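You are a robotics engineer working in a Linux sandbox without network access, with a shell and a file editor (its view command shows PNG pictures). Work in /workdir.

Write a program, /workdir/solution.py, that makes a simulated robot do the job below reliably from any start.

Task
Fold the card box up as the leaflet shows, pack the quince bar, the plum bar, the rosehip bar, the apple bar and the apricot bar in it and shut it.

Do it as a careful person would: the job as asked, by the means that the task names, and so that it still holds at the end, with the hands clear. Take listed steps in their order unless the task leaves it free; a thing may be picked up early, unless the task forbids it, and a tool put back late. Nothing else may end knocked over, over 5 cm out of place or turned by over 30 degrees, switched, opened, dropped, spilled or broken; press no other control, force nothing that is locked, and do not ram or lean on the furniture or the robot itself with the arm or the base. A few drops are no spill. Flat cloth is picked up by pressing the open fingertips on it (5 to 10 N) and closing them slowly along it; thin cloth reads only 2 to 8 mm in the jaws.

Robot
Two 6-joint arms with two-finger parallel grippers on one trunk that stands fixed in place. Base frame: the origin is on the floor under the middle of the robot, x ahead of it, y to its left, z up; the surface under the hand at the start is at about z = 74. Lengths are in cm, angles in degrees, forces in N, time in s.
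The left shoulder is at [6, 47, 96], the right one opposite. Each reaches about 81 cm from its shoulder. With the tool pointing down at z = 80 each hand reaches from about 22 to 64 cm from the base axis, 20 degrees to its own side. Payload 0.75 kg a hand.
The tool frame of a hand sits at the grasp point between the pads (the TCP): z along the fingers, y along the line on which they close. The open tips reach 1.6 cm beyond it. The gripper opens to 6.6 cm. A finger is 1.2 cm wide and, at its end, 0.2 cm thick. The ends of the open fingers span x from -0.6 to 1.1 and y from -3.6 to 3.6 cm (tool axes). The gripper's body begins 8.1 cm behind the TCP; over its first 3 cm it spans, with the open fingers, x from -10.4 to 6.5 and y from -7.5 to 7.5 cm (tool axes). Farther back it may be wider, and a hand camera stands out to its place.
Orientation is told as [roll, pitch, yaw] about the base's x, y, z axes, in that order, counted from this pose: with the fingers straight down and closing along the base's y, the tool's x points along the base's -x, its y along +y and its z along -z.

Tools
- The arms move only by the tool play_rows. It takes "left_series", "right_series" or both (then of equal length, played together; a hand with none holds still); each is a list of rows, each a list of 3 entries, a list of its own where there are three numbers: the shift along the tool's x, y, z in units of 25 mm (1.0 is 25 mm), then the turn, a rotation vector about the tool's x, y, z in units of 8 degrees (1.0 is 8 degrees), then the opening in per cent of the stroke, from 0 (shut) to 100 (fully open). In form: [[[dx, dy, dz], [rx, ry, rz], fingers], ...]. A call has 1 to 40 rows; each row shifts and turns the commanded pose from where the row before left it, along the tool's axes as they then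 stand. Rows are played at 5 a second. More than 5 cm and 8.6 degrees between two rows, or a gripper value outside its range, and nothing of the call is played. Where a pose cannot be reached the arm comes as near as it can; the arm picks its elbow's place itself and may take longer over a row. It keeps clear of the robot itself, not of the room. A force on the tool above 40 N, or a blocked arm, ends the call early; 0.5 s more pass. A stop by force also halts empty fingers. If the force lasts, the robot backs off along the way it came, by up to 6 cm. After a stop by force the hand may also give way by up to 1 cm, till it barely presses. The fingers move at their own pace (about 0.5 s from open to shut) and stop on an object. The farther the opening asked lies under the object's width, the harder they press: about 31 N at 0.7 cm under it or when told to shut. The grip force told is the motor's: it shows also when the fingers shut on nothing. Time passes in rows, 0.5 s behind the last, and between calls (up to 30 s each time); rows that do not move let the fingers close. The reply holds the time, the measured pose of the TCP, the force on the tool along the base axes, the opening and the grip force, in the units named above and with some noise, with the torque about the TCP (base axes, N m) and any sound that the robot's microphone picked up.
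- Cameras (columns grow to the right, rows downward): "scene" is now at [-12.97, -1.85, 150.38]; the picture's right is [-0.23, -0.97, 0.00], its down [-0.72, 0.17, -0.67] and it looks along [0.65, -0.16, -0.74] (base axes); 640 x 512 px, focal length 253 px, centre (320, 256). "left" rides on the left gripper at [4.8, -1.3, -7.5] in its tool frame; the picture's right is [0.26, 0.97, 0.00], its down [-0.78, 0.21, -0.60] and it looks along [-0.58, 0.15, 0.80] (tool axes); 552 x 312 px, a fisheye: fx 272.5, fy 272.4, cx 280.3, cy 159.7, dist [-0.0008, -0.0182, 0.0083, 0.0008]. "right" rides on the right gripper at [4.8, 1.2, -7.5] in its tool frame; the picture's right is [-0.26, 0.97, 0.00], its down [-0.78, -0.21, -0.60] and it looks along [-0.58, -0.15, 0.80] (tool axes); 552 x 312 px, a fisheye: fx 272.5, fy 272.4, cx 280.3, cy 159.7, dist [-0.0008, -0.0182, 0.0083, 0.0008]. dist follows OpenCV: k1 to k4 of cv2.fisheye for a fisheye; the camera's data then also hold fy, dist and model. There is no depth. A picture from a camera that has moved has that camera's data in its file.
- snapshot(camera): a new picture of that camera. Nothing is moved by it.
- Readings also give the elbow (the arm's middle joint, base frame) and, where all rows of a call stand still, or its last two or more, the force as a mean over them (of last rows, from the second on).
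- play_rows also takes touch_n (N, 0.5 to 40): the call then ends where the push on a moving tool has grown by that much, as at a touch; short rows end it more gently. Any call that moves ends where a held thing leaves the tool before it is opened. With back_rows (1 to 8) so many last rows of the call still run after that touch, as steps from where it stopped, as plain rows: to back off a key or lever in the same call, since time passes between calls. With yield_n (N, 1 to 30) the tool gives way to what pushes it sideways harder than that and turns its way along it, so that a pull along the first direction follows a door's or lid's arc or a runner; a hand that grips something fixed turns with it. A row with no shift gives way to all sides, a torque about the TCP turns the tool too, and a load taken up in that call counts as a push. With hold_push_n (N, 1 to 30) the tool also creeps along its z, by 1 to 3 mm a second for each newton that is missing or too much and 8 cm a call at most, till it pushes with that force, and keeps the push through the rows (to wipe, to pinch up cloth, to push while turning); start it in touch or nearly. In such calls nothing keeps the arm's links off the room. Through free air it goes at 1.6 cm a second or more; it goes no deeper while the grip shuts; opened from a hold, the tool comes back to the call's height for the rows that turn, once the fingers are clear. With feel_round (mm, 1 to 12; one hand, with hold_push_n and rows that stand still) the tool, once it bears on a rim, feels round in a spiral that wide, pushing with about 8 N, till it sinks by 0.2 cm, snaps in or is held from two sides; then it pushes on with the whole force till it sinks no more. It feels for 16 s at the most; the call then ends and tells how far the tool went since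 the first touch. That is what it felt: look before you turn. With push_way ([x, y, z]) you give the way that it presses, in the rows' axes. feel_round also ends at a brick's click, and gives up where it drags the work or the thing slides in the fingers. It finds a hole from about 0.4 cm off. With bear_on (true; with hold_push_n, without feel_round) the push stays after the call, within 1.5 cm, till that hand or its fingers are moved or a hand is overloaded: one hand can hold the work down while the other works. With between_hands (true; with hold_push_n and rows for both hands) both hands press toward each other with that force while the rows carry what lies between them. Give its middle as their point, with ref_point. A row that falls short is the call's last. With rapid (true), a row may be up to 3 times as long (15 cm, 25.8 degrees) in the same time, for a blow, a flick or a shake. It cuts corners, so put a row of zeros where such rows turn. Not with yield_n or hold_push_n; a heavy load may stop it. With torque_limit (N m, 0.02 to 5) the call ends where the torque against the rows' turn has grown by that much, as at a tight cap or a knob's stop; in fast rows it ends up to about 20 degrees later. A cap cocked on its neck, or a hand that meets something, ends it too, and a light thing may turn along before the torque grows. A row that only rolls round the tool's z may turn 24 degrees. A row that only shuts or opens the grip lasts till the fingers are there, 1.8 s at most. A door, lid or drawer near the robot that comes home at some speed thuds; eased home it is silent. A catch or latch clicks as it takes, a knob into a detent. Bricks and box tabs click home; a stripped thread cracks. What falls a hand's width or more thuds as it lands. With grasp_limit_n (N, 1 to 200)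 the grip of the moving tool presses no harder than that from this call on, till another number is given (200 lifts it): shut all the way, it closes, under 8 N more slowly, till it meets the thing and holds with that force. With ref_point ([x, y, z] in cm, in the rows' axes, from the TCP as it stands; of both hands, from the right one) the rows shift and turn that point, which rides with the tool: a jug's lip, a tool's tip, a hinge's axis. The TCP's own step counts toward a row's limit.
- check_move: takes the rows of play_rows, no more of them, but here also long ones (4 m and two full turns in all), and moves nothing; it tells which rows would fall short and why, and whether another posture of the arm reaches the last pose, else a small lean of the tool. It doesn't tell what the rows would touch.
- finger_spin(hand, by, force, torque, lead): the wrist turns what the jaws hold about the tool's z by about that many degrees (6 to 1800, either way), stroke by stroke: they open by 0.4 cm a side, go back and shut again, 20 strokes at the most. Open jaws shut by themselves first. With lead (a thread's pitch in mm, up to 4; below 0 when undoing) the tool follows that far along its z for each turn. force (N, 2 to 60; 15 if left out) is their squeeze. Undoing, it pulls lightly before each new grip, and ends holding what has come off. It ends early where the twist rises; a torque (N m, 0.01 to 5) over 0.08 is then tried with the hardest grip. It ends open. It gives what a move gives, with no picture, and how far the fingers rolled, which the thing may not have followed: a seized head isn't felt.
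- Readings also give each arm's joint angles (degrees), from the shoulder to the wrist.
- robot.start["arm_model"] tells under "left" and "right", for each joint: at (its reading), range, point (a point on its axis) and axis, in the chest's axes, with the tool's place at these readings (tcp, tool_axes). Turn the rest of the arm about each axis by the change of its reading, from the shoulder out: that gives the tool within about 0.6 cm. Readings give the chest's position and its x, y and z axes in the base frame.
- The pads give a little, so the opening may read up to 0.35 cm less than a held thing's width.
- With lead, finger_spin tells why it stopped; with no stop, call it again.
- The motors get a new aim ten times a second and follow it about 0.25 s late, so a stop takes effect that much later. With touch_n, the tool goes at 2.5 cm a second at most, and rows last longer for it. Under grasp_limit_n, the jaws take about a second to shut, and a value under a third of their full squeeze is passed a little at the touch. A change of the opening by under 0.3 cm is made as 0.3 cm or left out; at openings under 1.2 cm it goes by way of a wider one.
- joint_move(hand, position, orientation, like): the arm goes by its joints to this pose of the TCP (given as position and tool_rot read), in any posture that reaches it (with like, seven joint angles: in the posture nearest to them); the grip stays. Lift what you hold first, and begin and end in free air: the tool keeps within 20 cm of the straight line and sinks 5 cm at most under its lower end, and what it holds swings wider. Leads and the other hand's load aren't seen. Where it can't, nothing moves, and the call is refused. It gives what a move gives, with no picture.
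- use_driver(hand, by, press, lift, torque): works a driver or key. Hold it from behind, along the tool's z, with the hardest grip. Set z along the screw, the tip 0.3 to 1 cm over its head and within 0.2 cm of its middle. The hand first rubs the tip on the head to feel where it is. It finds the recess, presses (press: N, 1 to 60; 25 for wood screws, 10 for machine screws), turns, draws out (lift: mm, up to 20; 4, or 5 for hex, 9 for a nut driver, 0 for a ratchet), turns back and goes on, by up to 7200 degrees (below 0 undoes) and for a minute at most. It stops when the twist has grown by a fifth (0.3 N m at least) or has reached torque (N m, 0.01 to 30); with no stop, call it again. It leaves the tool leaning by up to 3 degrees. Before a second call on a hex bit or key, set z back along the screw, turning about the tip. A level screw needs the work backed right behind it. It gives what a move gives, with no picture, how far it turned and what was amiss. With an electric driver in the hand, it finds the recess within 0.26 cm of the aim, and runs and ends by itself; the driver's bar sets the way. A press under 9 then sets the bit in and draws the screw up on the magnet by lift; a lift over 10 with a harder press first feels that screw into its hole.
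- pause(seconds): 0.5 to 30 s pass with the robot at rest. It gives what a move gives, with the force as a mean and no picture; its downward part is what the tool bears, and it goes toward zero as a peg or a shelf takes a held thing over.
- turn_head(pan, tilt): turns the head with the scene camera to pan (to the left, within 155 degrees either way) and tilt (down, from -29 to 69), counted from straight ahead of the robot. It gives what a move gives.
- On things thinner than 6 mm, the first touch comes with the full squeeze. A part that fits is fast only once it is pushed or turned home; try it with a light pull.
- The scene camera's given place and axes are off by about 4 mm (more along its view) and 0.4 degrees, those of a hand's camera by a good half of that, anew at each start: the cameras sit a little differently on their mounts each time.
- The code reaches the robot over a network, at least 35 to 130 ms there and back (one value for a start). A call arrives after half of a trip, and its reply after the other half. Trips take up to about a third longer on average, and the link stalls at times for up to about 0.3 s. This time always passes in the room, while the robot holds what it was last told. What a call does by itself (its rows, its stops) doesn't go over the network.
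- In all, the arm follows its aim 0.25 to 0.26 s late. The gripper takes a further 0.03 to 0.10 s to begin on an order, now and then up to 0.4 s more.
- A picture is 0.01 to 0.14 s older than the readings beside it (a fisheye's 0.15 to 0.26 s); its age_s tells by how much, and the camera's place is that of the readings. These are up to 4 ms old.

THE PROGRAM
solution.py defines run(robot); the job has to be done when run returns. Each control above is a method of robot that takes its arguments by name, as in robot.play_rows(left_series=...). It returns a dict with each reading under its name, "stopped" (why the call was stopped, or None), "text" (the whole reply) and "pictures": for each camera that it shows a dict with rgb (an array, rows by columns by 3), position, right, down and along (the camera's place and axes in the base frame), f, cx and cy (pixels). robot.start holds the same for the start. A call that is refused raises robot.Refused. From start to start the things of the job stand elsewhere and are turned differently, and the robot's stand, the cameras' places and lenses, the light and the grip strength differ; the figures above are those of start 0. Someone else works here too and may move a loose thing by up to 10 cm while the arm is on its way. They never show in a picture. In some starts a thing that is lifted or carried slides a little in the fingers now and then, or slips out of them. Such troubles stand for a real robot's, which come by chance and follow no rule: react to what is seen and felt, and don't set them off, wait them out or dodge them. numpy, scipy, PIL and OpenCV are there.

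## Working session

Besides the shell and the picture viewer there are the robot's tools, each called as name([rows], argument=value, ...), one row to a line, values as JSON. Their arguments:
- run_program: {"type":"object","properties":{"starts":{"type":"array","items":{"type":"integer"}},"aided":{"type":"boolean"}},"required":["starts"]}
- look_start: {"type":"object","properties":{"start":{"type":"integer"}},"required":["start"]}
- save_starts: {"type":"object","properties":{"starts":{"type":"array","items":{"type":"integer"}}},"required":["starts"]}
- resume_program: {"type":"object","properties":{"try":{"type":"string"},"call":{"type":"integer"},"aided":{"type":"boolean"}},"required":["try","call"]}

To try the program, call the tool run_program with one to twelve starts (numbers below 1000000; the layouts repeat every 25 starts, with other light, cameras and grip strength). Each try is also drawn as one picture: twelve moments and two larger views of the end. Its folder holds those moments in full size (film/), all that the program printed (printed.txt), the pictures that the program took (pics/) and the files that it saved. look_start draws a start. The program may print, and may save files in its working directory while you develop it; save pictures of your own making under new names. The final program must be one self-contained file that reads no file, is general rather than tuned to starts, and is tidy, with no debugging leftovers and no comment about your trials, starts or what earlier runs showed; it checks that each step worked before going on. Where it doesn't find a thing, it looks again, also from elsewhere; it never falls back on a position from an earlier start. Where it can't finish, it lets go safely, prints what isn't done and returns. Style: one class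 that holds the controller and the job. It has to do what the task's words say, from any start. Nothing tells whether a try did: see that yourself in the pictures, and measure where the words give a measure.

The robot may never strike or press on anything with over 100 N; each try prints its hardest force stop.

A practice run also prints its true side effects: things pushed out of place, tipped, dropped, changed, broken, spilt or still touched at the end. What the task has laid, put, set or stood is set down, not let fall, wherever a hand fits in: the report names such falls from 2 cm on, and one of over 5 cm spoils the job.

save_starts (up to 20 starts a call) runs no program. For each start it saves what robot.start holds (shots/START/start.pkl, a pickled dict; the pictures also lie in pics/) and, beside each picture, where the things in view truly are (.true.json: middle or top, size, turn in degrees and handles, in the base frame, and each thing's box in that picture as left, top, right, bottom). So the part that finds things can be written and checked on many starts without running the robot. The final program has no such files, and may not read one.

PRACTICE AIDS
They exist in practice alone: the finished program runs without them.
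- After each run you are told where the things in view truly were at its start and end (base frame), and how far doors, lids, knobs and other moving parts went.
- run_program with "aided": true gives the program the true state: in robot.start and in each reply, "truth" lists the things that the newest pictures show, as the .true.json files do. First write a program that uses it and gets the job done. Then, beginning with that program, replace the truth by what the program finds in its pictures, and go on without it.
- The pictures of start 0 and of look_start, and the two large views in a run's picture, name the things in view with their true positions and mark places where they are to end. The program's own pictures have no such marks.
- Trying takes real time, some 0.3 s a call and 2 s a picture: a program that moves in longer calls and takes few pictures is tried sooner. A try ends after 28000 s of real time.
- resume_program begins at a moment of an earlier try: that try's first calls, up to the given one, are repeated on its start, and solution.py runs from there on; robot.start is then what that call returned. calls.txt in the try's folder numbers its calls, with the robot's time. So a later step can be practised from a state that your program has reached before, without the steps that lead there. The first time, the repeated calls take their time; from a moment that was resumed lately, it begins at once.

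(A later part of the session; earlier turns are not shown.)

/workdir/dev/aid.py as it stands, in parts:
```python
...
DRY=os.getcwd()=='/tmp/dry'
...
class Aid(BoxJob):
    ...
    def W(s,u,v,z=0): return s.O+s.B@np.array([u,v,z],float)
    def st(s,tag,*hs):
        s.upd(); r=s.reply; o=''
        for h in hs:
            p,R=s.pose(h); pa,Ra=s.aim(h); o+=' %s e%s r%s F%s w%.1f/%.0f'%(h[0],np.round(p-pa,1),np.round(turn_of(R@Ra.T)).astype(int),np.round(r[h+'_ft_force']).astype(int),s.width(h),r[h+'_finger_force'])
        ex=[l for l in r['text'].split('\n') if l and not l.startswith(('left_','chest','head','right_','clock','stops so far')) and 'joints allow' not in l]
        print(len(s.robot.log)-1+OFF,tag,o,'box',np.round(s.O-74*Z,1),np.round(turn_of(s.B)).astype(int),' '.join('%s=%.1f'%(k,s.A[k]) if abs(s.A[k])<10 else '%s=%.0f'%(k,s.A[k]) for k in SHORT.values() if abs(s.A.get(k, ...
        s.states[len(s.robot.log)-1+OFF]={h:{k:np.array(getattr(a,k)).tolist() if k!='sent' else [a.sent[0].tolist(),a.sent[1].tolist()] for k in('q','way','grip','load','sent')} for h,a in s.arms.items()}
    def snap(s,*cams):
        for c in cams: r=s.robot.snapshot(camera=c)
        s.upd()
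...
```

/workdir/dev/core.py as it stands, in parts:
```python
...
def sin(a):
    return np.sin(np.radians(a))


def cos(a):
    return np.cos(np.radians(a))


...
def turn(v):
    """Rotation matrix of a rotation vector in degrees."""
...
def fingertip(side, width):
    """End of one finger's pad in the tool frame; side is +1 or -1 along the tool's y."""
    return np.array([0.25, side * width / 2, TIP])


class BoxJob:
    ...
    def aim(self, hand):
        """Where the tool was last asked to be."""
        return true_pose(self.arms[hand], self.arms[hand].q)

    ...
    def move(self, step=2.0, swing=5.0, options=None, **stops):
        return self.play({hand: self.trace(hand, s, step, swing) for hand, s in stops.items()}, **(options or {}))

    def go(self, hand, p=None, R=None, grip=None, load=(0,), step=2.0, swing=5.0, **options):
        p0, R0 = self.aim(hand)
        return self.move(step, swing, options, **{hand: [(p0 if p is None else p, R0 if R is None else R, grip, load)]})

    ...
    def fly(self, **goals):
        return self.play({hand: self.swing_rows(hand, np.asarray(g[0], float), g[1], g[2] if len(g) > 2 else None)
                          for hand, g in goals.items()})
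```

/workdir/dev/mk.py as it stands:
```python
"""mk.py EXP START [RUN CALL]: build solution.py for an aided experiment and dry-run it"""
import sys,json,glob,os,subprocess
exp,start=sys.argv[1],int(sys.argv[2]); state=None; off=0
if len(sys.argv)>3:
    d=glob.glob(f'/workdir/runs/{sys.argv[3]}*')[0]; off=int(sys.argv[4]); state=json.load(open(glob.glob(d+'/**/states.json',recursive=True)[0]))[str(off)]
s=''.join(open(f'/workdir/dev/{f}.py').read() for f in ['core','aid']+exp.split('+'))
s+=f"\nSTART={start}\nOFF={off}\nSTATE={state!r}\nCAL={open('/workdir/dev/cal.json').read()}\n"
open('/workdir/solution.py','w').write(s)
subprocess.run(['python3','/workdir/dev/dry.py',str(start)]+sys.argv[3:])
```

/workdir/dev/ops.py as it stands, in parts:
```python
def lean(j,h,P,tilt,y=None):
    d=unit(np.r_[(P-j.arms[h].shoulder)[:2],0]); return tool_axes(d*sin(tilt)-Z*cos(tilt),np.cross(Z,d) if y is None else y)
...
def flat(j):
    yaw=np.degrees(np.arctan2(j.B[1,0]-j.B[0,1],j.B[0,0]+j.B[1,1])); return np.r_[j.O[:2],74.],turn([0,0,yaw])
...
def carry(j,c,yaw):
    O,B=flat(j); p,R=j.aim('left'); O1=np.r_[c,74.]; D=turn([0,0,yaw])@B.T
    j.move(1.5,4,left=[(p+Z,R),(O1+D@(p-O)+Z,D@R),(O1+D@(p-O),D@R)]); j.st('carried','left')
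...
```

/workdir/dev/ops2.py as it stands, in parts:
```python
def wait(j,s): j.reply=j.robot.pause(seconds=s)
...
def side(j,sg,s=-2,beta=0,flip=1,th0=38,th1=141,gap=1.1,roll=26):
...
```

```bash
cd /workdir; cat dev/ops.py; echo -------; cat dev/ops2.py; echo ------; cat dev/f3.py; echo -----; cat dev/f5.py; echo ------; cat dev/plan.py
```

```text
def lean(j,h,P,tilt,y=None):
    d=unit(np.r_[(P-j.arms[h].shoulder)[:2],0]); return tool_axes(d*sin(tilt)-Z*cos(tilt),np.cross(Z,d) if y is None else y)
def hold(j,h,P,N=15,tilt=10):
    R=lean(j,h,P,tilt); p=P-R@fingertip(0,0)
    j.fly(**{h:(p+5*Z,R,0)}); j.move(1.,**{h:[(p+.5*Z,R),(p,R),(p,R),(p,R,0,-N*Z)]}); j.st('hold',h)
def flat(j):
    yaw=np.degrees(np.arctan2(j.B[1,0]-j.B[0,1],j.B[0,0]+j.B[1,1])); return np.r_[j.O[:2],74.],turn([0,0,yaw])
def wedge(j,u=2.,e=42,rise=1.2,push=7):
    h='left'; O,B=flat(j); v=B@Y; R=tool_axes(-v*cos(e)-Z*sin(e),-Z); E=O+B@[u,18.25,0]
    at=lambda a,z,w=6.6:E+v*a+Z*z-R@fingertip(1,w)
    j.fly(left=(at(1.5,6),R,100)); j.go(h,at(1.2,.8))
    j.move(.25,left=[(at(1.0,.2),R,100,-2*Z),(at(0,.2),R,100,-2*Z-2*v),(at(0,.2),R,100,-push*v-Z)]); j.st('push',h)
    j.move(.25,left=[(at(0,.2),R,100,-push*v),(at(0,rise),R,100,-push*v+Z),(at(.2,rise),R,100),(at(.9,rise),R,100),(at(.7,.2),R,100,-3*Z),(at(0,.2),R,100,-3*Z-3*v),(at(-.7,.2),R,100,-3*Z-7*v)]); j.st('under',h)
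    j.move(.3,left=[(at(-1.,.3),R,100,-5*v),(at(-3.5,1.8),R,100,-4*v+2*Z)]); j.st('in',h)
    j.move(.4,left=[(at(-3.5,1.8,.3),R,0)]); j.go(h); j.st('pinch',h)
def clear(j,h,dz=8):
    p,R=j.aim(h); j.go(h,p+dz*Z)
def carry(j,c,yaw):
    O,B=flat(j); p,R=j.aim('left'); O1=np.r_[c,74.]; D=turn([0,0,yaw])@B.T
    j.move(1.5,4,left=[(p+Z,R),(O1+D@(p-O)+Z,D@R),(O1+D@(p-O),D@R)]); j.st('carried','left')
def pinch_pose(H,d0,th,gap,beta,flip,w=.3,up=Z):
    "tool pose with the outer fingertip's pad on the panel's outer face"
    d=d0*cos(th)+up*sin(th); n=up*cos(th)-d0*sin(th); t=np.cross(d0,up)
    R=tool_axes(-d*cos(beta)+t*sin(beta),n*flip); return H+d*gap-n*.15-R@fingertip(-flip,w),R
def side(j,sg,s=0,beta=0,flip=1,th0=48,th1=120,gap=.9,lift=5.5):
    h='right'; O,B=flat(j); d0=B@X*sg; pl,Rl=j.aim('left'); H=O+B@[9.15*sg,s,.15]
    p,R=pinch_pose(H,d0,th0,gap,beta,flip,6.6)
    j.fly(right=(p+d0*6+8*Z,R,100),left=(pl+lift*Z,turn(B@X*-12)@Rl)); j.st('ramp','left')
    j.move(1.,right=[(p+d0*6+.3*Z,R),(p+.3*Z,R)]); j.st('insert',h); j.snap('right')
    j.move(.5,left=[(pl,Rl)],right=[(p+.3*Z,R)]); j.st('lower','left',h)
    j.move(.4,right=[(*pinch_pose(H+.2*Z,d0,th0,gap,beta,flip),0)]); j.go(h); j.st('close','left',h)
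    for a,b in((th0,90),(90,th1)):
        j.move(right=[(*pinch_pose(H+.2*Z,d0,t,gap,beta,flip),0) for t in np.linspace(a,b,int((b-a)/4)+1)[1:]]); j.st('fold%d'%b,'left',h)
    j.snap('scene')
    j.move(right=[(*pinch_pose(H+.2*Z,d0,t,gap,beta,flip),0) for t in np.linspace(th1,90,8)[1:]]); j.go(h,grip=40); clear(j,h); j.st('free','left',h)
-------

def wait(j,s): j.reply=j.robot.pause(seconds=s)
def shut(j,h): j.go(h,grip=0,load=j.arms[h].load)
def rolled(O,B,sg,roll,pl,Rl):
    piv=O+B@[-sg*13.25,0,0]; D=turn(B@Y*-sg*roll); I=O+B@[0,9.67,.15]
    Dp=turn(B@X*-24); p=I+turn(B@X*-16)@(pl+Rl@fingertip(0,0)-I)-Dp@Rl@fingertip(0,0)
    return piv+D@(p-piv)+.3*Z,D@Dp@Rl,piv+D@(O-piv),D@B
def side(j,sg,s=-2,beta=0,flip=1,th0=38,th1=141,gap=1.1,roll=26):
    h='right'; O,B=flat(j); pl,Rl=j.aim('left'); p1,R1,O1,B1=rolled(O,B,sg,roll,pl,Rl)
    def at(O,B,th,w=.3,gap=gap,dz=0): 
        p,R=pinch_pose(O+B@[9.15*sg,s,.15+dz],B@X*sg,th,gap,beta,flip,.3,B@Z); return p-R[:,1]*flip*(w-.3)/2,R
    p,R=at(O1,B1,th0,5)
    j.go('left',pl+1.5*Z)
    j.fly(right=(p-R[:,2]*6+2*Z,R,75),left=(p1,R1)); j.st('rolled','left'); print('   expect',np.round(O1-74*Z,1),np.round(turn_of(B1)))
    if not DRY: O1,B1=j.O,j.B
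    p,R=at(O1,B1,th0,5,dz=.9)
    j.move(1.,right=[(p+B1@X*sg*4.5+B1@Z*1.5,R),(p,R)]); j.st('insert',h)
    j.move(.5,right=[(*at(O1,B1,th0,1.5),23)]); shut(j,h); j.st('close','left',h)
    L=[];Rr=[]
    for t in np.linspace(0,1,12)[1:]:
        a,b,O2,B2=rolled(O,B,sg,roll*(1-t),pl,Rl); k=t*t
        L.append((a+(pl-rolled(O,B,sg,0,pl,Rl)[0])*k,turn(turn_of(Rl@rolled(O,B,sg,0,pl,Rl)[1].T)*k)@b)); Rr.append(at(O2,B2,th0+(90-th0)*t,dz=.2))
    j.move(3,8,left=L,right=Rr); j.st('down','left',h)
    j.go(h,grip=25); j.go(h,*at(O,B,90)); shut(j,h); j.st('seated',h)
    j.move(right=[at(O,B,t,dz=.1) for t in np.linspace(90,th1,13)[1:]]); j.st('fold','left',h); wait(j,9); j.st('held')
    j.move(3,7,right=[at(O,B,t,dz=.1) for t in np.linspace(th1,84,9)[1:]]); j.go(h,grip=40); clear(j,h,6); j.st('free','left',h)
------
def main(j):
    j.robot.turn_head(pan=-15,tilt=52); j.snap('scene')
    hold(j,'right',j.W(1,0,.3)); wedge(j,u=1); clear(j,'right'); j.st('handle','left'); j.snap('left','scene')
    carry(j,(44,-20),0); j.snap('scene')
    if DRY: j.O=np.array([44,-20,74.]); j.B=np.eye(3); j.upd=lambda:0
    side(j,-1,flip=-1); j.snap('scene')
-----
def main(j):
    h='right'; j.snap('scene'); O,B=flat(j); H=O+B@[-9.15,0,.15]; d0=-B@X
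    R=tool_axes(-Z,B@X); R=R if posture(j.arms[h],H,R) is not None and abs(posture(j.arms[h],H,R)[5]-j.arms[h].q[5])<90 else R@turn([0,0,180])
    def at(t,r=3.2,off=.35): return H+(d0*cos(t)+Z*sin(t))*r-(Z*cos(t)-d0*sin(t))*off-R@fingertip(0,0)
    def wait(s): j.reply=j.robot.pause(seconds=s)
    j.fly(right=(at(45)+d0*2+5*Z,R,0)); j.go(h,at(45)+d0*2+.5*Z)
    t0=45
    for t1,w in((150,1),(150,6),(165,6),(178,6)):
        j.move(1,right=[(at(t),R) for t in np.linspace(t0,t1,10)]); j.st('max','left',h); wait(w); j.st('held')
        t0=75; j.move(1,right=[(at(t),R) for t in np.linspace(t1,t0,8)]+[(at(t0)+d0,R)]); j.st('rest',h)
    wait(30); j.st('30s'); j.snap('scene',h)
    clear(j,h,4); j.go(h,at(150)+4*Z); j.go(h,at(150)+.5*Z); f=lambda t:at(t,3.2,-.35)
    for t1 in(60,30,5):
        j.move(1,right=[(f(t),R) for t in np.linspace(110,t1,10)]); j.st('min',h); wait(8)
        j.move(1,right=[(f(t),R) for t in np.linspace(t1,125,10)]); j.st('rest',h)
------
import sys,pickle; sys.path.insert(0,'/workdir/dev')
from core import *
np.set_printoptions(precision=1,suppress=True,linewidth=200)
exec(open('/workdir/dev/ops.py').read())
J=BoxJob(SimpleNamespace(start=pickle.load(open('/workdir/shots/13/start.pkl','rb'))))
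def box(x,y,z): return np.array([[a,b,c] for a in x for b in y for c in z])
BODY=np.vstack([box((-2.4,2.4),(-7.5,7.5),(-7.3,-10.2)),box((-11.7,-4),(-2.4,2.4),(-9.4,-14.2)),box((6.5,),(-2.2,2.2),(-7.3,-9.4)),box((-4,3),(-3,3),(-14,-22))])
def margin(h,poses,detail=False):
    a=J.arms[h]; q=None; m={}
    def up(k,v): m[k]=min(m.get(k,99),v)
    for p,R in poses:
        q=posture(a,p,R) if q is None else joints_for(a,p,R,q)
        if q is None: return (-99,{}) if detail else -99
        up('reach',56.5-norm(p-20*R[:,2]-a.shoulder)); up('lim',(np.minimum(q-a.limits[:,0],a.limits[:,1]-q).min()-6)/3); up('q5',(q[4]-14)/3)
        P=p+BODY@R.T; up('deck',np.maximum(P[:,0]-19,P[:,2]-84).min()); up('leaflet',(68-P[:,0]).min()); up('table',(P[:,2].min()-74.2)*10)
    return (min(m.values()),{k:round(v,1) for k,v in m.items()}) if detail else min(m.values())
```

```bash
cd /workdir; cat dev/dry.py; cat dev/sheet.py; cat dev/rect.py; ls runs | tail -8; ls runs/037*; cat runs/037*/printed.txt; cat shots/13/pics/000_scene.true.json | head -c 3500
```

```text
"""Dry run of solution.py with an ideal robot and a frozen truth: catches reach errors and typos."""
import sys,pickle,json,runpy,os,io,glob,contextlib,traceback,numpy as np
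from scipy.spatial.transform import Rotation as Rot
R0=np.diag([-1.,1,-1]); os.makedirs('/tmp/dry',exist_ok=True); os.chdir('/tmp/dry')
M=runpy.run_path('/workdir/solution.py')
class Fake:
    class Refused(Exception): pass
    def __init__(s,n):
        s.start=pickle.load(open(f'/workdir/shots/{n}/start.pkl','rb')); t={}
        for c in ('scene','left','right'):
            for x in json.load(open(f'/workdir/shots/{n}/pics/000_{c}.true.json'))['things']: t[x['name']]=x
        s.start['truth']=list(t.values())
        if len(sys.argv)>2:
            d=glob.glob(f'/workdir/runs/{sys.argv[2]}*')[0]; L=pickle.load(open(glob.glob(d+'/**/log.pkl',recursive=True)[0],'rb'))
            k=int(sys.argv[3])-(max(map(int,json.load(open(glob.glob(d+'/**/states.json',recursive=True)[0]))))-max(i for i in range(len(L)) if L[i][0]!='snapshot')) if 0 else int(sys.argv[3])-int(open(d+'/off').read() if os.path.exists(d+'/off') else 0)
            s.start.update(L[k][2])
        s.st={k:v for k,v in s.start.items() if k!='pictures'}; s.j=M['BoxJob'](s); s.q={h:np.array(s.st[h+'_joint angles'])[M['JOINTS']] for h in('left','right')}; s.far={}
        if M.get('STATE'):
            for h in s.q: p,R=M['STATE'][h]['sent']; s.st[h+'_position']=p; s.st[h+'_tool_rot']=list(Rot.from_matrix(np.array(R)@R0).as_euler('xyz',degrees=True))
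    def play_rows(s,**kw):
        for h in('left','right'):
            p=np.array(s.st[h+'_position']);R=Rot.from_euler('xyz',s.st[h+'_tool_rot'],degrees=True).as_matrix()@R0; a=s.j.arms[h]
            assert len(kw.get(h+'_series',[]))<=40
            for r in kw.get(h+'_series',[]):
                assert np.linalg.norm(r[0])<=2 and np.linalg.norm(r[1])<=8.6/8+1e-6,r
                p=p+R@np.array(r[0])*2.5; R=R@Rot.from_rotvec(np.radians(np.array(r[1])*8)).as_matrix(); q=M['inverse'](a,p,R,s.q[h])
                if q is not None: s.q[h]=q
                s.far[h]=max(s.far.get(h,0),round(float(np.linalg.norm(p-20*R[:,2]-a.shoulder)),1)); s.far[h+'q5']=min(s.far.get(h+'q5',99),round(float(s.q[h][4])))
                s.st[h+'_gripper_width']=max(.3,r[2]*.066)
            s.st[h+'_position']=list(p); s.st[h+'_tool_rot']=list(Rot.from_matrix(R@R0).as_euler('xyz',degrees=True)); s.st[h+'_joint angles']=list(np.insert(s.q[h],2,0))
        return dict(s.st)
    def pause(s,**k): return dict(s.st)
    def turn_head(s,**k): return dict(s.st)
    def snapshot(s,camera): return dict(s.st,pictures=s.start['pictures'])
b=io.StringIO(); f=Fake(int(sys.argv[1]))
try:
    with contextlib.redirect_stdout(b): M['run'](f)
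    print('dry ok',len(b.getvalue().split('\n')),'lines',f.far)
except Exception:
    print(b.getvalue()[-300:]); t=traceback.format_exc().split('\n'); print('\n'.join(l for l in t if 'solution.py' in l or 'Error' in l or 'Failed' in l)[-900:])
import sys,glob,os
from PIL import Image,ImageDraw
run=sys.argv[1]; pat=sys.argv[2] if len(sys.argv)>2 else ''
fs=sorted(glob.glob(f'/workdir/runs/{run}*/pics/*{pat}*.png'))
fs=[f for f in fs if not os.path.basename(f).startswith('000')]
if len(sys.argv)>3: fs=eval('fs['+sys.argv[3]+']') if ':' in sys.argv[3] else [fs[i] for i in eval('['+sys.argv[3]+']')]
nc=3 if len(fs)>4 else 2
W=Image.new('RGB',(552*nc,312*((len(fs)+nc-1)//nc)))
for i,f in enumerate(fs):
    im=Image.open(f).convert('RGB')
    if 'scene' in f: im=im.crop((180,120,180+345,120+195)).resize((552,312),Image.LANCZOS)
    else: im=im.rotate(180)
    ImageDraw.Draw(im).text((250,2),os.path.basename(f),fill=(0,255,0))
    W.paste(im,((i%nc)*552,(i//nc)*312))
W.save('/tmp/a.png'); print(len(fs))
import numpy as np, json, cv2
from PIL import Image
def load(path):
    c=json.load(open(path[:-4]+'.json')); c['rgb']=np.array(Image.open(path).convert('RGB')); return c
def project(c,P):
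    M=np.array([c['right'],c['down'],c['along']])
    q=(np.asarray(P,float)-np.array(c['position']))@M.T
    if 'dist' in c:
        r=np.hypot(q[...,0],q[...,1]); th=np.arctan2(r,q[...,2]); k=c['dist']
        td=th*(1+k[0]*th**2+k[1]*th**4+k[2]*th**6+k[3]*th**8)
        s=td/np.maximum(r,1e-9)
        return np.stack([c['cx']+c['f']*s*q[...,0],c['cy']+c['fy']*s*q[...,1]],-1)
    z=np.where(q[...,2]>1e-3,q[...,2],1e-3)
    return np.stack([c['cx']+c['f']*q[...,0]/z,c['cy']+c['f']*q[...,1]/z],-1)
def rect(c,o,u,v,w,h,s):
    "o top-left corner, u to right, v down; w,h cm; s px/cm"
    X,Y=np.meshgrid(np.arange(int(w*s))/s,np.arange(int(h*s))/s)
    P=np.array(o)+X[...,None]*np.array(u)+Y[...,None]*np.array(v)
    px=project(c,P).astype(np.float32)
    return cv2.remap(c['rgb'],px[...,0]-0.5,px[...,1]-0.5,cv2.INTER_CUBIC)
033_start17
033_start6
034_start13
035_start13
036_start13
037_start13
038_start13
039_start13
calls.txt
film
film.png
log.pkl
off
pics
printed.txt
solution.py
states.json
4 hold  r e[-0.2  0.1  0.1] r[0 0 0] F[ 5  4 18] w0.0/24 box [ 39.9 -11.9   0. ] [ 0  0 13] 
7 push  l e[ 0.1 -0.2 -0.1] r[0 0 0] F[-6 13  8] w6.6/0 box [ 39.9 -11.9   0. ] [ 0  0 13] 
8 under  l e[-0.5 -0.8 -0. ] r[ 0  0 -1] F[-6  9  5] w6.6/0 box [ 39.9 -12.    0. ] [ 0  0 13] F=4.9 T=2.2 I=1.7
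9 in  l e[-0.2 -0.6  0.2] r[-1  0  0] F[-8 12  2] w6.6/0 box [ 39.9 -12.    0. ] [ 0  0 13] F=22 T=7.6 I=5.6
11 pinch  l e[-0.2 -0.7  0.3] r[0 0 0] F[ 3 -8  1] w0.2/33 box [ 39.9 -12.    0. ] [ 0  0 13] F=21 T=9.0 I=10
12 handle  l e[-0.3 -0.4  0.1] r[0 0 0] F[ 0 -3  3] w0.2/33 box [ 39.9 -11.9   0.1] [ 0  0 13] F=19 T=10 I=12
15 carried  l e[ 0.2 -0.2  0.2] r[0 0 0] F[-10   8   8] w0.2/33 box [ 44.8 -19.7   0.1] [0 0 1] RB=1.4 F=20 T=10 I=11
17 ramp  l e[-0.3 -0.1 -0.9] r[1 1 0] F[ 11 -10  -7] w0.2/33 box [ 44.  -19.6   3. ] [9 0 0] RB=1.4 F=15 T=3.1 I=3.0 B=3.3
18 insert  r e[-0.2  0.5  0.1] r[1 0 0] F[-8 -6  4] w6.6/0 box [ 45.5 -19.    3.3] [8 1 2] RB=1.4 F=15 T=3.2 I=3.3 B=2.2
20 lower  l e[0.9 0.1 0.4] r[0 0 1] F[-10  10   7] w0.2/33 r e[0.1 0.3 0.1] r[1 0 0] F[-6 -6  3] w6.6/0 box [ 46.  -19.6   2.9] [-11   1   3] R=5.2 LF=1.5 RB=1.4 F=20 T=14 I=17 B=-1.8
22 close  l e[ 0.5 -0.2  0.2] r[0 0 1] F[-7  7  6] w0.2/33 r e[0.1 0.1 0.2] r[1 0 1] F[1 1 4] w0.7/8 box [ 45.3 -19.9   0.3] [0 2 2] R=33 L=0.9 LF=1.4 RB=1.3 F=16 T=10 I=14 B=0.4
23 fold90  l e[ 0.5 -0.2  0.1] r[0 0 1] F[-5  6  5] w0.2/33 r e[0.  0.4 0.2] r[1 0 1] F[-8 -6  2] w0.6/7 box [ 45.3 -19.8   0.2] [0 1 2] R=76 L=1.1 RF=-12 LF=1.4 RB=1.3 F=18 T=9.7 I=14
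24 fold120  l e[ 0.5 -0.2  0.1] r[0 0 1] F[-4  5  5] w0.2/33 r e[0.2 0.4 0.3] r[ 1 -1  0] F[-10  -5   4] w0.6/7 box [ 45.2 -19.8   0.1] [0 0 1] R=106 L=1.1 RF=-20 LF=1.4 RB=1.3 F=19 T=9.5 I=13
28 free  l e[ 0.3 -0.4  0.1] r[0 0 0] F[0 1 4] w0.2/33 r e[0.  0.2 0.2] r[0 0 0] F[ 0 -1 -6] w2.7/0 box [ 44.8 -20.    0.1] [0 0 1] R=53 L=1.1 RF=-6.7 LF=1.4 RB=1.3 F=18 T=9.4 I=13
{"time_s": 0.0, "things": [{"name": "card box", "centre": [39.9, -11.9, 74.1], "size": [18.3, 19.3, 0.3], "yaw": -167.0, "tilt": 0, "foot_top_z": [74.0, 74.3], "box": [328, 270, 397, 323]}, {"name": "quince bar", "centre": [30.2, 12.1, 74.9], "size": [4.4, 5.8, 1.8], "yaw": -94.0, "tilt": 0, "foot_top_z": [74.0, 75.8], "box": [281, 307, 297, 326]}, {"name": "card box inside", "top": [40.0, -12.0, 74.3], "size": [15.6, 15.6], "yaw": -167.0}, {"name": "plum bar", "centre": [52.4, 24.4, 74.9], "size": [4.4, 5.8, 1.8], "yaw": -158.0, "tilt": 0, "foot_top_z": [74.0, 75.8], "box": [256, 257, 273, 271]}, {"name": "rosehip bar", "centre": [45.9, 14.6, 74.9], "size": [4.4, 5.8, 1.8], "yaw": -54.0, "tilt": 0, "foot_top_z": [74.0, 75.8], "box": [279, 269, 296, 286]}, {"name": "apple bar", "centre": [32.7, 23.3, 74.9], "size": [4.4, 5.8, 1.8], "yaw": -172.0, "tilt": 0, "foot_top_z": [74.0, 75.8], "box": [247, 301, 266, 316]}, {"name": "apricot bar", "centre": [59.1, -1.7, 74.9], "size": [4.4, 5.8, 1.8], "yaw": -130.0, "tilt": 0, "foot_top_z": [74.0, 75.8], "box": [329, 245, 336, 260]}, {"name": "card box right front ear", "centre": [26.3, -2.9, 74.1], "handles": [[26.3, -0.9, 74.1]], "moves": "turns", "axis": [0.97, 0.23, 0.0], "pivot": [26.8, -5.4, 74.1], "now": 0.0, "shut_open": [90.0, 0.0], "box": [326, 323, 344, 336]}, {"name": "card box front wall", "centre": [37.2, -0.5, 74.1], "moves": "turns", "axis": [0.97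, 0.23, 0.0], "pivot": [37.7, -2.5, 74.1], "now": -0.0, "shut_open": [90.0, 0.0], "box": [317, 278, 340, 325]}, {"name": "card box wall top", "centre": [36.7, 1.9, 74.1], "moves": "turns", "axis": [0.97, 0.23, 0.0], "pivot": [36.8, 1.5, 74.1], "now": 0.0, "shut_open": [90.0, 0.0], "box": [316, 281, 328, 325]}, {"name": "card box right side", "centre": [29.0, -14.5, 74.1], "moves": "turns", "axis": [-0.23, 0.97, 0.0], "pivot": [31.0, -14.0, 74.1], "now": 0.0, "shut_open": [90.0, 0.0], "box": [341, 312, 401, 334]}, {"name": "card box inner wall", "centre": [36.1, 4.1, 74.1], "handles": [[35.9, 5.3, 74.1]], "moves": "turns", "axis": [0.97, 0.23, 0.0], "pivot": [36.6, 2.2, 74.1], "now": 0.0, "shut_open": [90.0, 0.0], "box": [305, 281, 326, 326]}, {"name": "card box left front ear", "centre": [48.1, 2.3, 74.1], "handles": [[46.8, 4.0, 74.1]], "moves": "turns", "axis": [0.97, 0.23, 0.0], "pivot": [48.8, -0.2, 74.1], "now": 0.0, "shut_open": [90.0, 0.0], "box": [314, 270, 329, 280]}, {"name": "card box right back ear", "centre": [31.7, -25.8, 74.1], "handles": [[32.5, -27.4, 74.1]], "moves": "turns", "axis": [-0.97, -0.23, 0.0], "pivot": [31.1, -23.6, 74.1], "now": 0.0, "shut_open": [90.0, 0.0], "box": [396, 311, 413, 323]}, {"name": "card box left side", "centre": [50.8, -9.3, 74.1], "moves": "turns", "axis": [0.23, -0.97, 0.0], "pivot": [48.8, -9.8, 74.1], "now": 0.0, "shut_open": [90.0, 0.0], "box": [327, 263, 377, 278]}, {"name": "card box back wall", "centre": [42.6, -23.3, 74.1], "moves": "turns", "axis": [-0.97, -0.23, 0.0], "pivot": [42.2, -21.3, 74.1], "now": -0.0, "shut_open": [90.0, 0.0], "box": [378, 269, 408, 312]}]}
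```

View /workdir/start0/pics/000_scene.png

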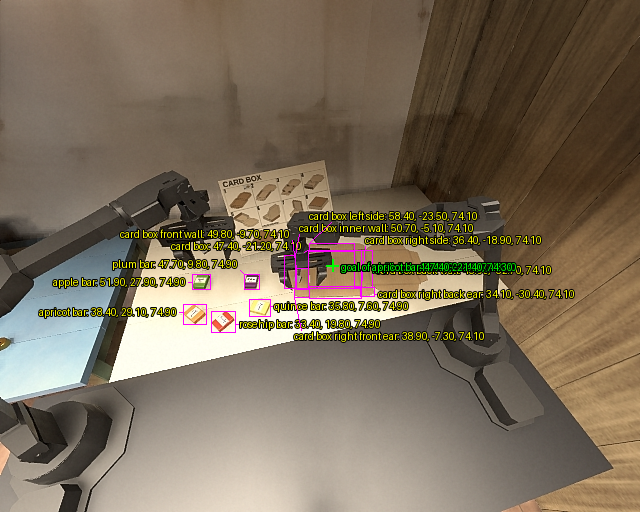

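```bash
cd /workdir; cat > dev/f6.py <<'E'
def fake(j,c,yaw):
    if DRY: j.O=np.r_[c,74.]; j.B=turn([0,0,yaw]); j.upd=lambda:0
def main(j):
    j.snap('scene')
    carry(j,(41,-17),-5); j.snap('scene'); fake(j,(41,-17),-5)
    side(j,-1,flip=-1,beta=-8,th1=136); j.snap('scene')
    carry(j,(36,-19),-15); j.snap('scene'); fake(j,(36,-19),-15)
    side(j,1,flip=1,beta=-8,th1=136); j.snap('scene','left','right')
E
python3 dev/mk.py ops+ops2+f6 13 037 12
```

```text
dry ok 21 lines {'left': 54.1, 'leftq5': 22, 'right': 54.3, 'rightq5': 20}
```

resume_program(try="037_start13", call=12, aided=true)

```text
start 13: the program ran to its end; ended at 92 s after 37 calls; force stops 0; side effects: lt box inner is still touched; picture: runs/040_start13/film.png
truly, at the start (base frame, cm): card box middle [39.9, -11.9, 74.1], turned -167.0 degrees; quince bar middle [30.2, 12.1, 74.9], turned -94.0 degrees; card box inside top [40.0, -12.0, 74.3], turned -167.0 degrees; plum bar middle [52.4, 24.4, 74.9], turned -158.0 degrees; rosehip bar middle [45.9, 14.6, 74.9], turned -54.0 degrees; apple bar middle [32.7, 23.3, 74.9], turned -172.0 degrees; apricot bar middle [59.1, -1.7, 74.9], turned -130.0 degrees; card box right front ear middle [26.3, -2.9, 74.1], turned to 0.0 degrees (shut 90.0, open 0.0); card box front wall middle [37.2, -0.5, 74.1], turned to -0.0 degrees (shut 90.0, open 0.0); card box wall top middle [36.7, 1.9, 74.1], turned to 0.0 degrees (shut 90.0, open 0.0); card box right side middle [29.0, -14.5, 74.1], turned to 0.0 degrees (shut 90.0, open 0.0); card box inner wall middle [36.1, 4.1, 74.1], turned to 0.0 degrees (shut 90.0, open 0.0); card box left front ear middle [48.1, 2.3, 74.1], turned to 0.0 degrees (shut 90.0, open 0.0); card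 box right back ear middle [31.7, -25.8, 74.1], turned to 0.0 degrees (shut 90.0, open 0.0); card box left side middle [50.8, -9.3, 74.1], turned to 0.0 degrees (shut 90.0, open 0.0); card box back wall middle [42.6, -23.3, 74.1], turned to -0.0 degrees (shut 90.0, open 0.0)
truly, at the end (base frame, cm): card box middle [36.1, -19.0, 74.1], turned 166.0 degrees; quince bar middle [30.2, 12.1, 74.9], turned -94.0 degrees; card box inside top [36.1, -19.2, 74.3], turned 166.0 degrees; plum bar middle [52.4, 24.4, 74.9], turned -158.0 degrees; rosehip bar middle [45.8, 14.8, 74.9], turned -53.0 degrees; apple bar middle [32.7, 23.3, 74.9], turned -172.0 degrees; apricot bar middle [59.1, -1.7, 74.9], turned -130.0 degrees; card box inner wall middle [40.0, -3.8, 77.0], turned to 12.4 degrees (shut 90.0, open 0.0); card box wall top middle [39.5, -5.6, 75.5], turned to 11.8 degrees (shut 90.0, open 0.0); card box front wall middle [39.0, -7.7, 74.8], turned to 16.9 degrees (shut 90.0, open 0.0); card box left side middle [45.4, -21.4, 76.2], turned to 78.3 degrees (shut 90.0, open 0.0); card box left front ear middle [48.8, -10.1, 76.0], turned to -13.2 degrees (shut 90.0, open 0.0); card box right front ear middle [29.2, -5.1, 76.0], turned to -12.9 degrees (shut 90.0, open 0.0); card box left back ear middle [42.5, -32.7, 76.1], turned to -0.9 degrees (shut 90.0, open 0.0); card box back wall middle [33.2, -30.4, 74.1], turned to 0.0 degrees (shut 90.0, open 0.0); card box right side middle [26.8, -16.7, 76.2], turned to 77.3 degrees (shut 90.0, open 0.0)
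truly, parts that move: card box right front ear turns from 90 (shut) to 0 (open) degrees: 0 at the start, -22.7 to 0 on the way, -12.9 at the end; card box front wall turns from 90 (shut) to 0 (open) degrees: -0 at the start, -0 to 21.5 on the way, 16.9 at the end; card box wall top turns from 90 (shut) to 0 (open) degrees: 0 at the start, 0 to 11.9 on the way, 11.8 at the end; card box right side turns from 90 (shut) to 0 (open) degrees: 0 at the start, 0 to 134.7 on the way, 77.3 at the end; card box inner wall turns from 90 (shut) to 0 (open) degrees: 0 at the start, 0 to 12.6 on the way, 12.4 at the end; card box left front ear turns from 90 (shut) to 0 (open) degrees: 0 at the start, -20.2 to 0.1 on the way, -13.2 at the end; card box right back ear turns from 90 (shut) to 0 (open) degrees: 0 at the start, -0.8 to 1.3 on the way, -0.8 at the end; card box left side turns from 90 (shut) to 0 (open) degrees: 0 at the start, 0 to 134.9 on the way, 78.3 at the end
8 B=-1.1
20 close  l e[ 0.6  0.1 -0.1] r[0 0 0] F[-10   8   4] w0.2/32 r e[0.2 0.4 0.5] r[1 0 0] F[-4 -7  3] w0.3/34 box [ 43.3 -16.5   5. ] [ 1 24 -3] R=32 L=5.1 RB=1.3 F=16 T=1.3
21 down  l e[ 0.5  0.1 -0.1] r[0 1 1] F[-1  4 -4] w0.2/32 r e[0.3 0.4 1. ] r[ 1 -1  0] F[-7 -8 14] w0.2/33 box [ 42.3 -16.6   0. ] [ 0  0 -3] R=88 L=1.4 RF=-15 RB=1.3 F=16 T=12 I=12
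24 seated  r e[0.3 0.5 0.4] r[1 0 0] F[ 0 -1  6] w0.2/33 box [ 42.2 -16.7   0. ] [ 0  0 -4] R=88 L=1.4 RF=-16 RB=1.3 F=18 T=12 I=12
25 fold  l e[ 0.3 -0.3  0.1] r[0 0 0] F[ 0  0 -4] w0.2/33 r e[0.3 0.3 0.3] r[1 0 0] F[-12  -8   5] w0.2/33 box [ 41.9 -17.    0.1] [ 0  0 -4] R=134 L=1.4 RF=-22 F=19 T=11 I=11
26 held  box [ 41.9 -17.    0. ] [ 0  0 -4] R=135 L=1.4 RF=-23 RB=-0.7 F=20 T=11 I=10 B=0.3
29 free  l e[ 0.3 -0.5  0.4] r[ 0 -1  0] F[ 1 -1 -2] w0.2/33 r e[0.  0.2 0.2] r[0 0 0] F[ 0 -1 -6] w2.7/0 box [ 41.8 -17.1   0.1] [ 0  0 -4] R=78 L=1.4 RF=-14 RB=-0.8 F=20 T=10 I=10 B=0.3
31 carried  l e[ 0.3 -0.2  0.2] r[0 0 0] F[-10  10   6] w0.2/33 box [ 36.2 -18.7   0.1] [  0   0 -14] R=78 L=1.4 RF=-14 RB=-0.8 F=20 T=10 I=11
34 rolled  l e[-0.2 -0.1 -0.7] r[1 1 0] F[10 -8 -9] w0.2/32 box [ 34.3 -18.2   4.4] [ -3 -25 -16] R=77 L=1.3 RF=-11 RB=-0.8 LB=1.3 F=14 T=2.6 I=2.5 B=-1.5
   expect [ 34.9 -18.4   5.8] [ -3. -26. -14.]
35 insert  r e[-0.1  0.2 -0.2] r[0 1 0] F[14  6 -4] w5.0/0 box [ 34.4 -18.2   4.4] [ -3 -25 -16] R=77 L=1.3 RF=-11 RB=-0.8 LB=1.3 F=14 T=2.6 I=2.5 B=-1.5
37 close  l e[-0.5 -0.2 -0.7] r[ 1  1 -1] F[ 7 -5 -6] w0.2/33 r e[-0.   0.   0.2] r[ 1  1 -1] F[6 0 0] w0.2/34 box [ 34.1 -18.2   4. ] [ -2 -24 -16] R=77 L=33 RF=-12 RB=-0.8 LB=1.3 F=15 T=2.2 I=1.1 B=2.2
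38 down  l e[ 0.3  0.  -0. ] r[0 0 0] F[-12  13   6] w0.2/33 r e[-0.1  0.2  0.6] r[1 1 0] F[ 2 -2 15] w0.2/33 box [ 35.9 -18.6   0. ] [  0   0 -15] R=77 L=86 RF=-13 LF=-15 RB=-0.8 LB=1.3 F=17 T=12 I=12 B=0.5
41 seated  r e[0.  0.4 0.3] r[1 0 0] F[4 1 9] w0.2/33 box [ 36.  -18.8   0. ] [  0   0 -15] R=77 L=88 RF=-13 LF=-15 RB=-0.8 LB=1.3 F=17 T=12 I=12
42 fold  l e[ 0.3 -0.3  0. ] r[0 0 0] F[-6  7  4] w0.2/33 r e[-0.2  0.5  0.2] r[1 0 0] F[2 2 5] w0.2/33 box [ 36.1 -18.9   0. ] [  0   0 -15] R=77 L=134 RF=-13 LF=-20 RB=-0.8 F=17 T=12 I=12
43 held  box [ 36.1 -18.9   0. ] [  0   0 -15] R=77 L=135 RF=-13 LF=-20 RB=-0.8 LB=-0.9 F=17 T=12 I=12
46 free  l e[ 0.2 -0.4  0. ] r[0 0 0] F[-3  3  4] w0.2/34 r e[ 0.   0.2 -0. ] r[1 0 0] F[-1 -1 -7] w2.7/0 box [ 36.1 -19.    0. ] [  0   0 -14] R=77 L=78 RF=-13 LF=-13 RB=-0.8 LB=-0.9 F=17 T=12 I=12
```

```bash
cd /workdir; python3 dev/sheet.py 040 '' -4:; ls runs/040*/film
```

```text
4
00_0s.png
01_11s.png
02_18s.png
03_26s.png
04_28s.png
05_38s.png
06_44s.png
07_59s.png
08_60s.png
09_73s.png
10_87s.png
11_92s.png
```

View /workdir/runs/040_start13/film.png

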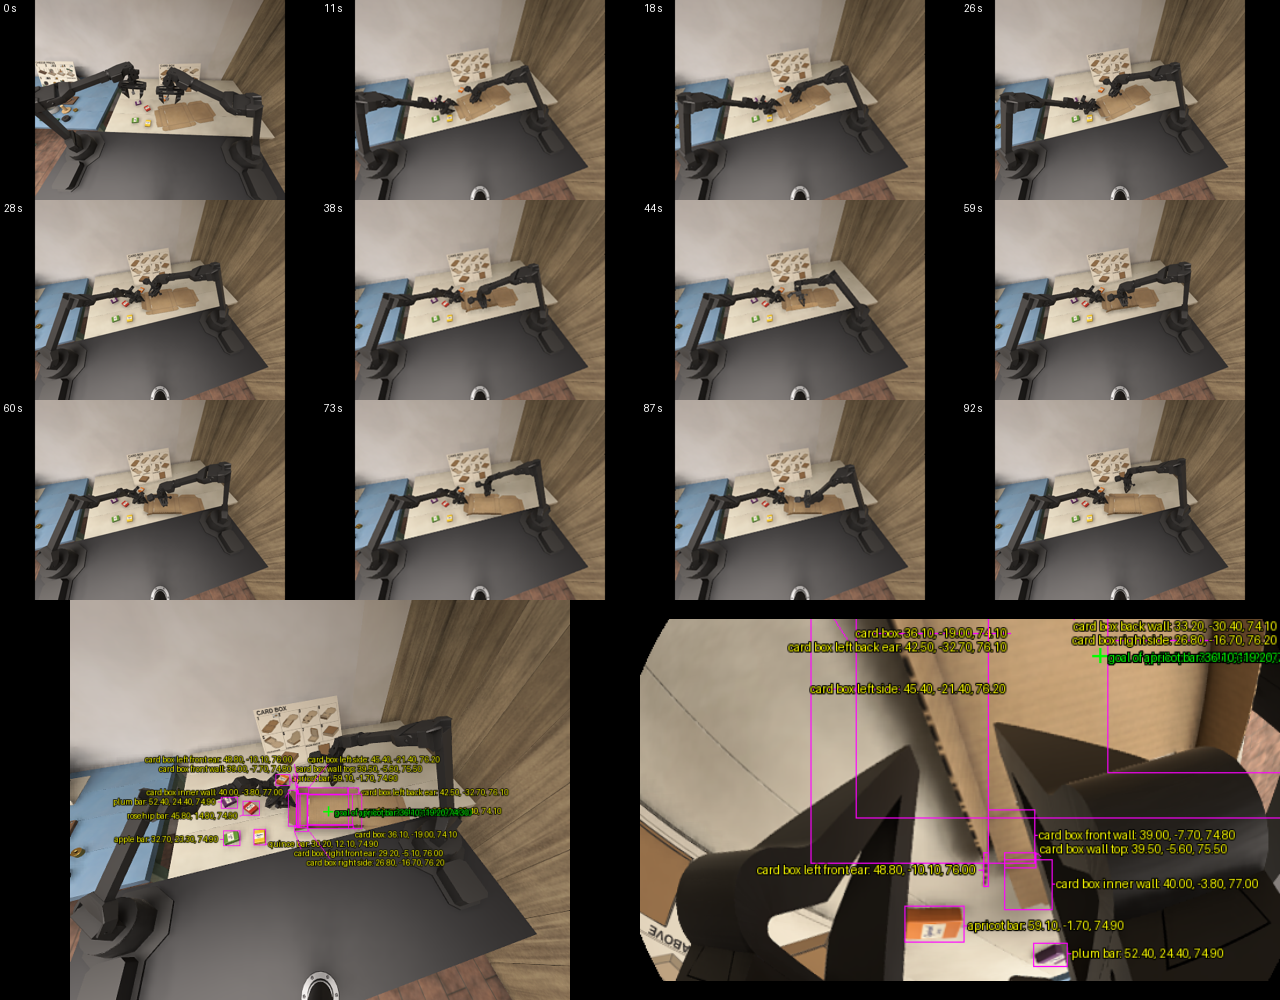

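```bash
cd /workdir
cat > dev/ops3.py <<'E'

def fake(j,c,yaw):
    if DRY: j.O=np.r_[c,74.]; j.B=turn([0,0,yaw]); j.upd=lambda:0
def ear(j,h,sg,sv,top=160,th=78,r=3.0,hh=2.4,off=1.1,tilt=8,hold_s=7):
    O,B=flat(j); H=O+B@[sg*9.15,sv*9.33,.15]; d=B@[sg*cos(th),0,sin(th)]; n=B@[-sg*sin(th),0,cos(th)]; v=B@Y*sv
    R=lean(j,h,H,tilt)
    def at(a,off=off): return H+d*hh+r*(v*cos(a)+n*sin(a))+off*(v*sin(a)-n*cos(a))-R@fingertip(0,0)
    p,R0=j.aim(h)
    j.fly(**{h:(at(-20,2)+6*Z,R,0)}); j.go(h,at(-20,2))
    for a,b in((-20,60),(60,120),(120,top)):
        j.move(**{h:[(at(t),R) for t in np.linspace(a,b,int((b-a)/10)+1)]}); j.st('ear%d'%b,h)
    wait(j,hold_s); j.st('held')
    j.move(**{h:[(at(t),R) for t in np.linspace(top,75,5)]+[(at(75)+6*Z,R)]}); j.st('free',h)
def hold2(j,h,P,N=15,tilt=15,y=None):
    R=lean(j,h,P,tilt,y); p=P-R@fingertip(0,0)
    j.fly(**{h:(p+7*Z,R,100)}); j.move(1.,**{h:[(p+.5*Z,R),(p,R),(p,R),(p,R,100,-N*Z)]}); j.st('hold',h)
def release(j):
    p,R=j.aim('left'); j.go('left',grip=30); j.move(1.,left=[(p-R[:,2]*5,R),(p-R[:,2]*5+6*Z,R)]); j.st('released','left')
E
cat > dev/f7.py <<'E'
def main(j):
    j.snap('scene')
    ear(j,'right',1,-1); j.snap('scene','right')
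    ear(j,'right',-1,-1); j.snap('scene','right')
    carry(j,(35,-7),-5); j.snap('scene'); fake(j,(35,-7),-5)
    hold2(j,'right',j.W(0,-3,.3)); release(j); j.snap('scene','left')
    wait(j,5); j.st('rest')
E
python3 dev/mk.py ops+ops2+ops3+f7 13 040 46
```

```text
dry ok 15 lines {'right': 44.9, 'rightq5': 15, 'left': 52.6, 'leftq5': 41}
```

resume_program(try="040_start13", call=46, aided=true)

```text
start 13: the program ran to its end; ended at 145 s after 28 calls; force stops 2, the hardest at 50 N; side effects: lt box is still touched; picture: runs/041_start13/film.png
truly, at the start (base frame, cm): card box middle [39.9, -11.9, 74.1], turned -167.0 degrees; quince bar middle [30.2, 12.1, 74.9], turned -94.0 degrees; card box inside top [40.0, -12.0, 74.3], turned -167.0 degrees; plum bar middle [52.4, 24.4, 74.9], turned -158.0 degrees; rosehip bar middle [45.9, 14.6, 74.9], turned -54.0 degrees; apple bar middle [32.7, 23.3, 74.9], turned -172.0 degrees; apricot bar middle [59.1, -1.7, 74.9], turned -130.0 degrees; card box right front ear middle [26.3, -2.9, 74.1], turned to 0.0 degrees (shut 90.0, open 0.0); card box front wall middle [37.2, -0.5, 74.1], turned to -0.0 degrees (shut 90.0, open 0.0); card box wall top middle [36.7, 1.9, 74.1], turned to 0.0 degrees (shut 90.0, open 0.0); card box right side middle [29.0, -14.5, 74.1], turned to 0.0 degrees (shut 90.0, open 0.0); card box inner wall middle [36.1, 4.1, 74.1], turned to 0.0 degrees (shut 90.0, open 0.0); card box left front ear middle [48.1, 2.3, 74.1], turned to 0.0 degrees (shut 90.0, open 0.0); card box right back ear middle [31.7, -25.8, 74.1], turned to 0.0 degrees (shut 90.0, open 0.0); card box left side middle [50.8, -9.3, 74.1], turned to 0.0 degrees (shut 90.0, open 0.0);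 card box back wall middle [42.6, -23.3, 74.1], turned to -0.0 degrees (shut 90.0, open 0.0)
truly, at the end (base frame, cm): card box middle [35.6, -7.3, 74.1], turned 176.0 degrees; quince bar middle [30.2, 12.1, 74.9], turned -94.0 degrees; card box inside top [35.6, -7.5, 74.3], turned 176.0 degrees; plum bar middle [52.4, 24.4, 74.9], turned -158.0 degrees; rosehip bar middle [45.8, 14.8, 74.9], turned -53.0 degrees; apple bar middle [32.7, 23.3, 74.9], turned -172.0 degrees; apricot bar middle [59.1, -1.7, 74.9], turned -130.0 degrees; card box back wall middle [34.7, -19.0, 74.1], turned to 0.0 degrees (shut 90.0, open 0.0); card box right side middle [26.0, -6.6, 76.2], turned to 76.9 degrees (shut 90.0, open 0.0); card box left back ear middle [42.5, -17.0, 76.8], turned to 94.5 degrees (shut 90.0, open 0.0); card box left side middle [45.4, -8.0, 76.1], turned to 71.4 degrees (shut 90.0, open 0.0); card box inner wall middle [36.8, 8.9, 75.8], turned to 1.4 degrees (shut 90.0, open 0.0); card box right back ear middle [25.2, -18.2, 76.1], turned to 1.1 degrees (shut 90.0, open 0.0); card box wall top middle [36.6, 6.7, 75.2], turned to 1.4 degrees (shut 90.0, open 0.0); card box front wall middle [36.4, 4.3, 74.6], turned to 13.1 degrees (shut 90.0, open 0.0); card box left front ear middle [46.6, 3.8, 76.0], turned to -9.2 degrees (shut 90.0, open 0.0)
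truly, parts that move: card box right front ear turns from 90 (shut) to 0 (open) degrees: 0 at the start, -22.7 to 0 on the way, -10.8 at the end; card box front wall turns from 90 (shut) to 0 (open) degrees: -0 at the start, -0 to 23.7 on the way, 13.1 at the end; card box wall top turns from 90 (shut) to 0 (open) degrees: 0 at the start, 0 to 12.5 on the way, 1.4 at the end; card box right side turns from 90 (shut) to 0 (open) degrees: 0 at the start, 0 to 134.7 on the way, 76.9 at the end; card box inner wall turns from 90 (shut) to 0 (open) degrees: 0 at the start, 0 to 12.6 on the way, 1.4 at the end; card box left front ear turns from 90 (shut) to 0 (open) degrees: 0 at the start, -20.2 to 0.1 on the way, -9.2 at the end; card box right back ear turns from 90 (shut) to 0 (open) degrees: 0 at the start, -0.8 to 8.4 on the way, 1.1 at the end; card box left side turns from 90 (shut) to 0 (open) degrees: 0 at the start, 0 to 134.9 on the way, 71.4 at the end
50 ear60  r e[0.1 0.2 0.1] r[1 0 0] F[10  2 -6] w0.0/26 box [ 35.4 -19.    0. ] [  0   0 -16] R=77 L=89 RF=-13 LF=-16 RB=-0.8 LB=44 F=17 T=12 I=12 LW=0.3
51 ear120  r e[-0.   0.2  0.1] r[1 0 0] F[-9 -7  2] w0.0/25 box [ 35.5 -19.    0. ] [  0   0 -16] R=77 L=87 RF=-13 LF=-15 RB=-0.8 LB=135 F=17 T=12 I=12 LW=0.3
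52 ear160  r e[-0.1  0.4  0.2] r[1 0 0] F[-9 -5  2] w0.0/26 box [ 35.5 -19.    0. ] [  0   0 -16] R=77 L=71 RF=-13 LF=-11 RB=-0.8 LB=158 F=17 T=12 I=12 LW=0.3
53 held  box [ 35.5 -19.    0. ] [  0   0 -16] R=77 L=71 RF=-13 LF=-11 RB=-0.8 LB=160 F=17 T=12 I=12 LW=0.3
54 free  r e[-0.   0.3  0.2] r[1 0 0] F[-1  0 -6] w0.0/26 box [ 35.5 -19.    0. ] [  0   0 -16] R=77 L=71 RF=-13 LF=-11 RB=-0.8 LB=95 F=17 T=12 I=12 LW=0.3
59 ear60  r e[0. 0. 0.] r[0 0 0] F[1 1 4] w0.0/26 box [ 35.5 -19.    0. ] [  0   0 -16] R=77 L=71 RF=-13 LF=-11 RB=-0.8 LB=95 F=17 T=12 I=12 LW=0.3 right hand out of reach, approached as far as the arm can: row 1 (row 1: the arm would meet the robot's body; short by 2.4 cm and 1.0 degrees)
60 ear120  r e[0. 0. 0.] r[0 0 0] F[4 2 1] w0.0/1 box [ 35.5 -18.9   0. ] [  0   0 -16] R=91 L=71 RF=-16 LF=-11 RB=7.5 LB=95 F=17 T=12 I=12 LW=0.3 stopped in row 4 (right hand): the force on the tool passed its limit at 50 N (the readings are from after the stop); the commanded pose is now the measured one
61 ear160  r e[0. 0. 0.] r[0 0 0] F[1 3 5] w0.0/1 box [ 36.6 -17.2   0.2] [ -1   0 -19] R=130 L=71 RF=-20 LF=-11 RB=8.4 LB=95 F=17 T=12 I=12 B=-5.8 LW=0.3 stopped in row 6 (right hand): the force on the tool passed its limit at 44 N (the readings are from after the stop); the commanded pose is now the measured one
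62 held  box [ 36.7 -17.2   0.1] [ -1   0 -19] R=129 L=71 RF=-20 LF=-11 RB=6.8 LB=95 F=17 T=12 I=12 B=-4.5 LW=0.3
63 free  r e[0.1 0.  0. ] r[ 0 -1  0] F[-1  0 -7] w0.0/0 box [ 37.  -17.6   0.1] [  0   0 -17] R=79 L=71 RF=-14 LF=-11 RB=1.1 LB=95 F=17 T=12 I=12 LW=0.3
66 carried  l e[1.9 0.7 0.7] r[ 0 -1  1] F[-3  2  5] w0.2/33 box [35.5 -7.4  0.3] [ 1  0 -5] R=79 L=71 RF=-14 LF=-11 RB=1.1 LB=95 F=18 T=10 I=11 B=1.2 LW=0.3
69 hold  r e[-0.2 -0.2 -0.1] r[0 0 1] F[-2 -4 20] w6.6/0 box [35.6 -7.3  0. ] [ 0  0 -4] R=77 L=71 RF=-14 LF=-12 RB=1.1 LB=94 F=24 T=8.8 I=8.5 LW=0.3
71 released  l e[1.5 1.  0.4] r[-1 -1  2] F[-1  0 -7] w2.0/0 box [35.6 -7.3  0. ] [ 0  0 -4] R=77 L=71 RF=-11 LF=-9.2 RB=1.1 LB=94 F=13 T=1.4 I=1.4 LW=0.3
74 rest  box [35.6 -7.3  0. ] [ 0  0 -4] R=77 L=71 RF=-11 LF=-9.2 RB=1.1 LB=94 F=13 T=1.4 I=1.4 LW=0.3
```

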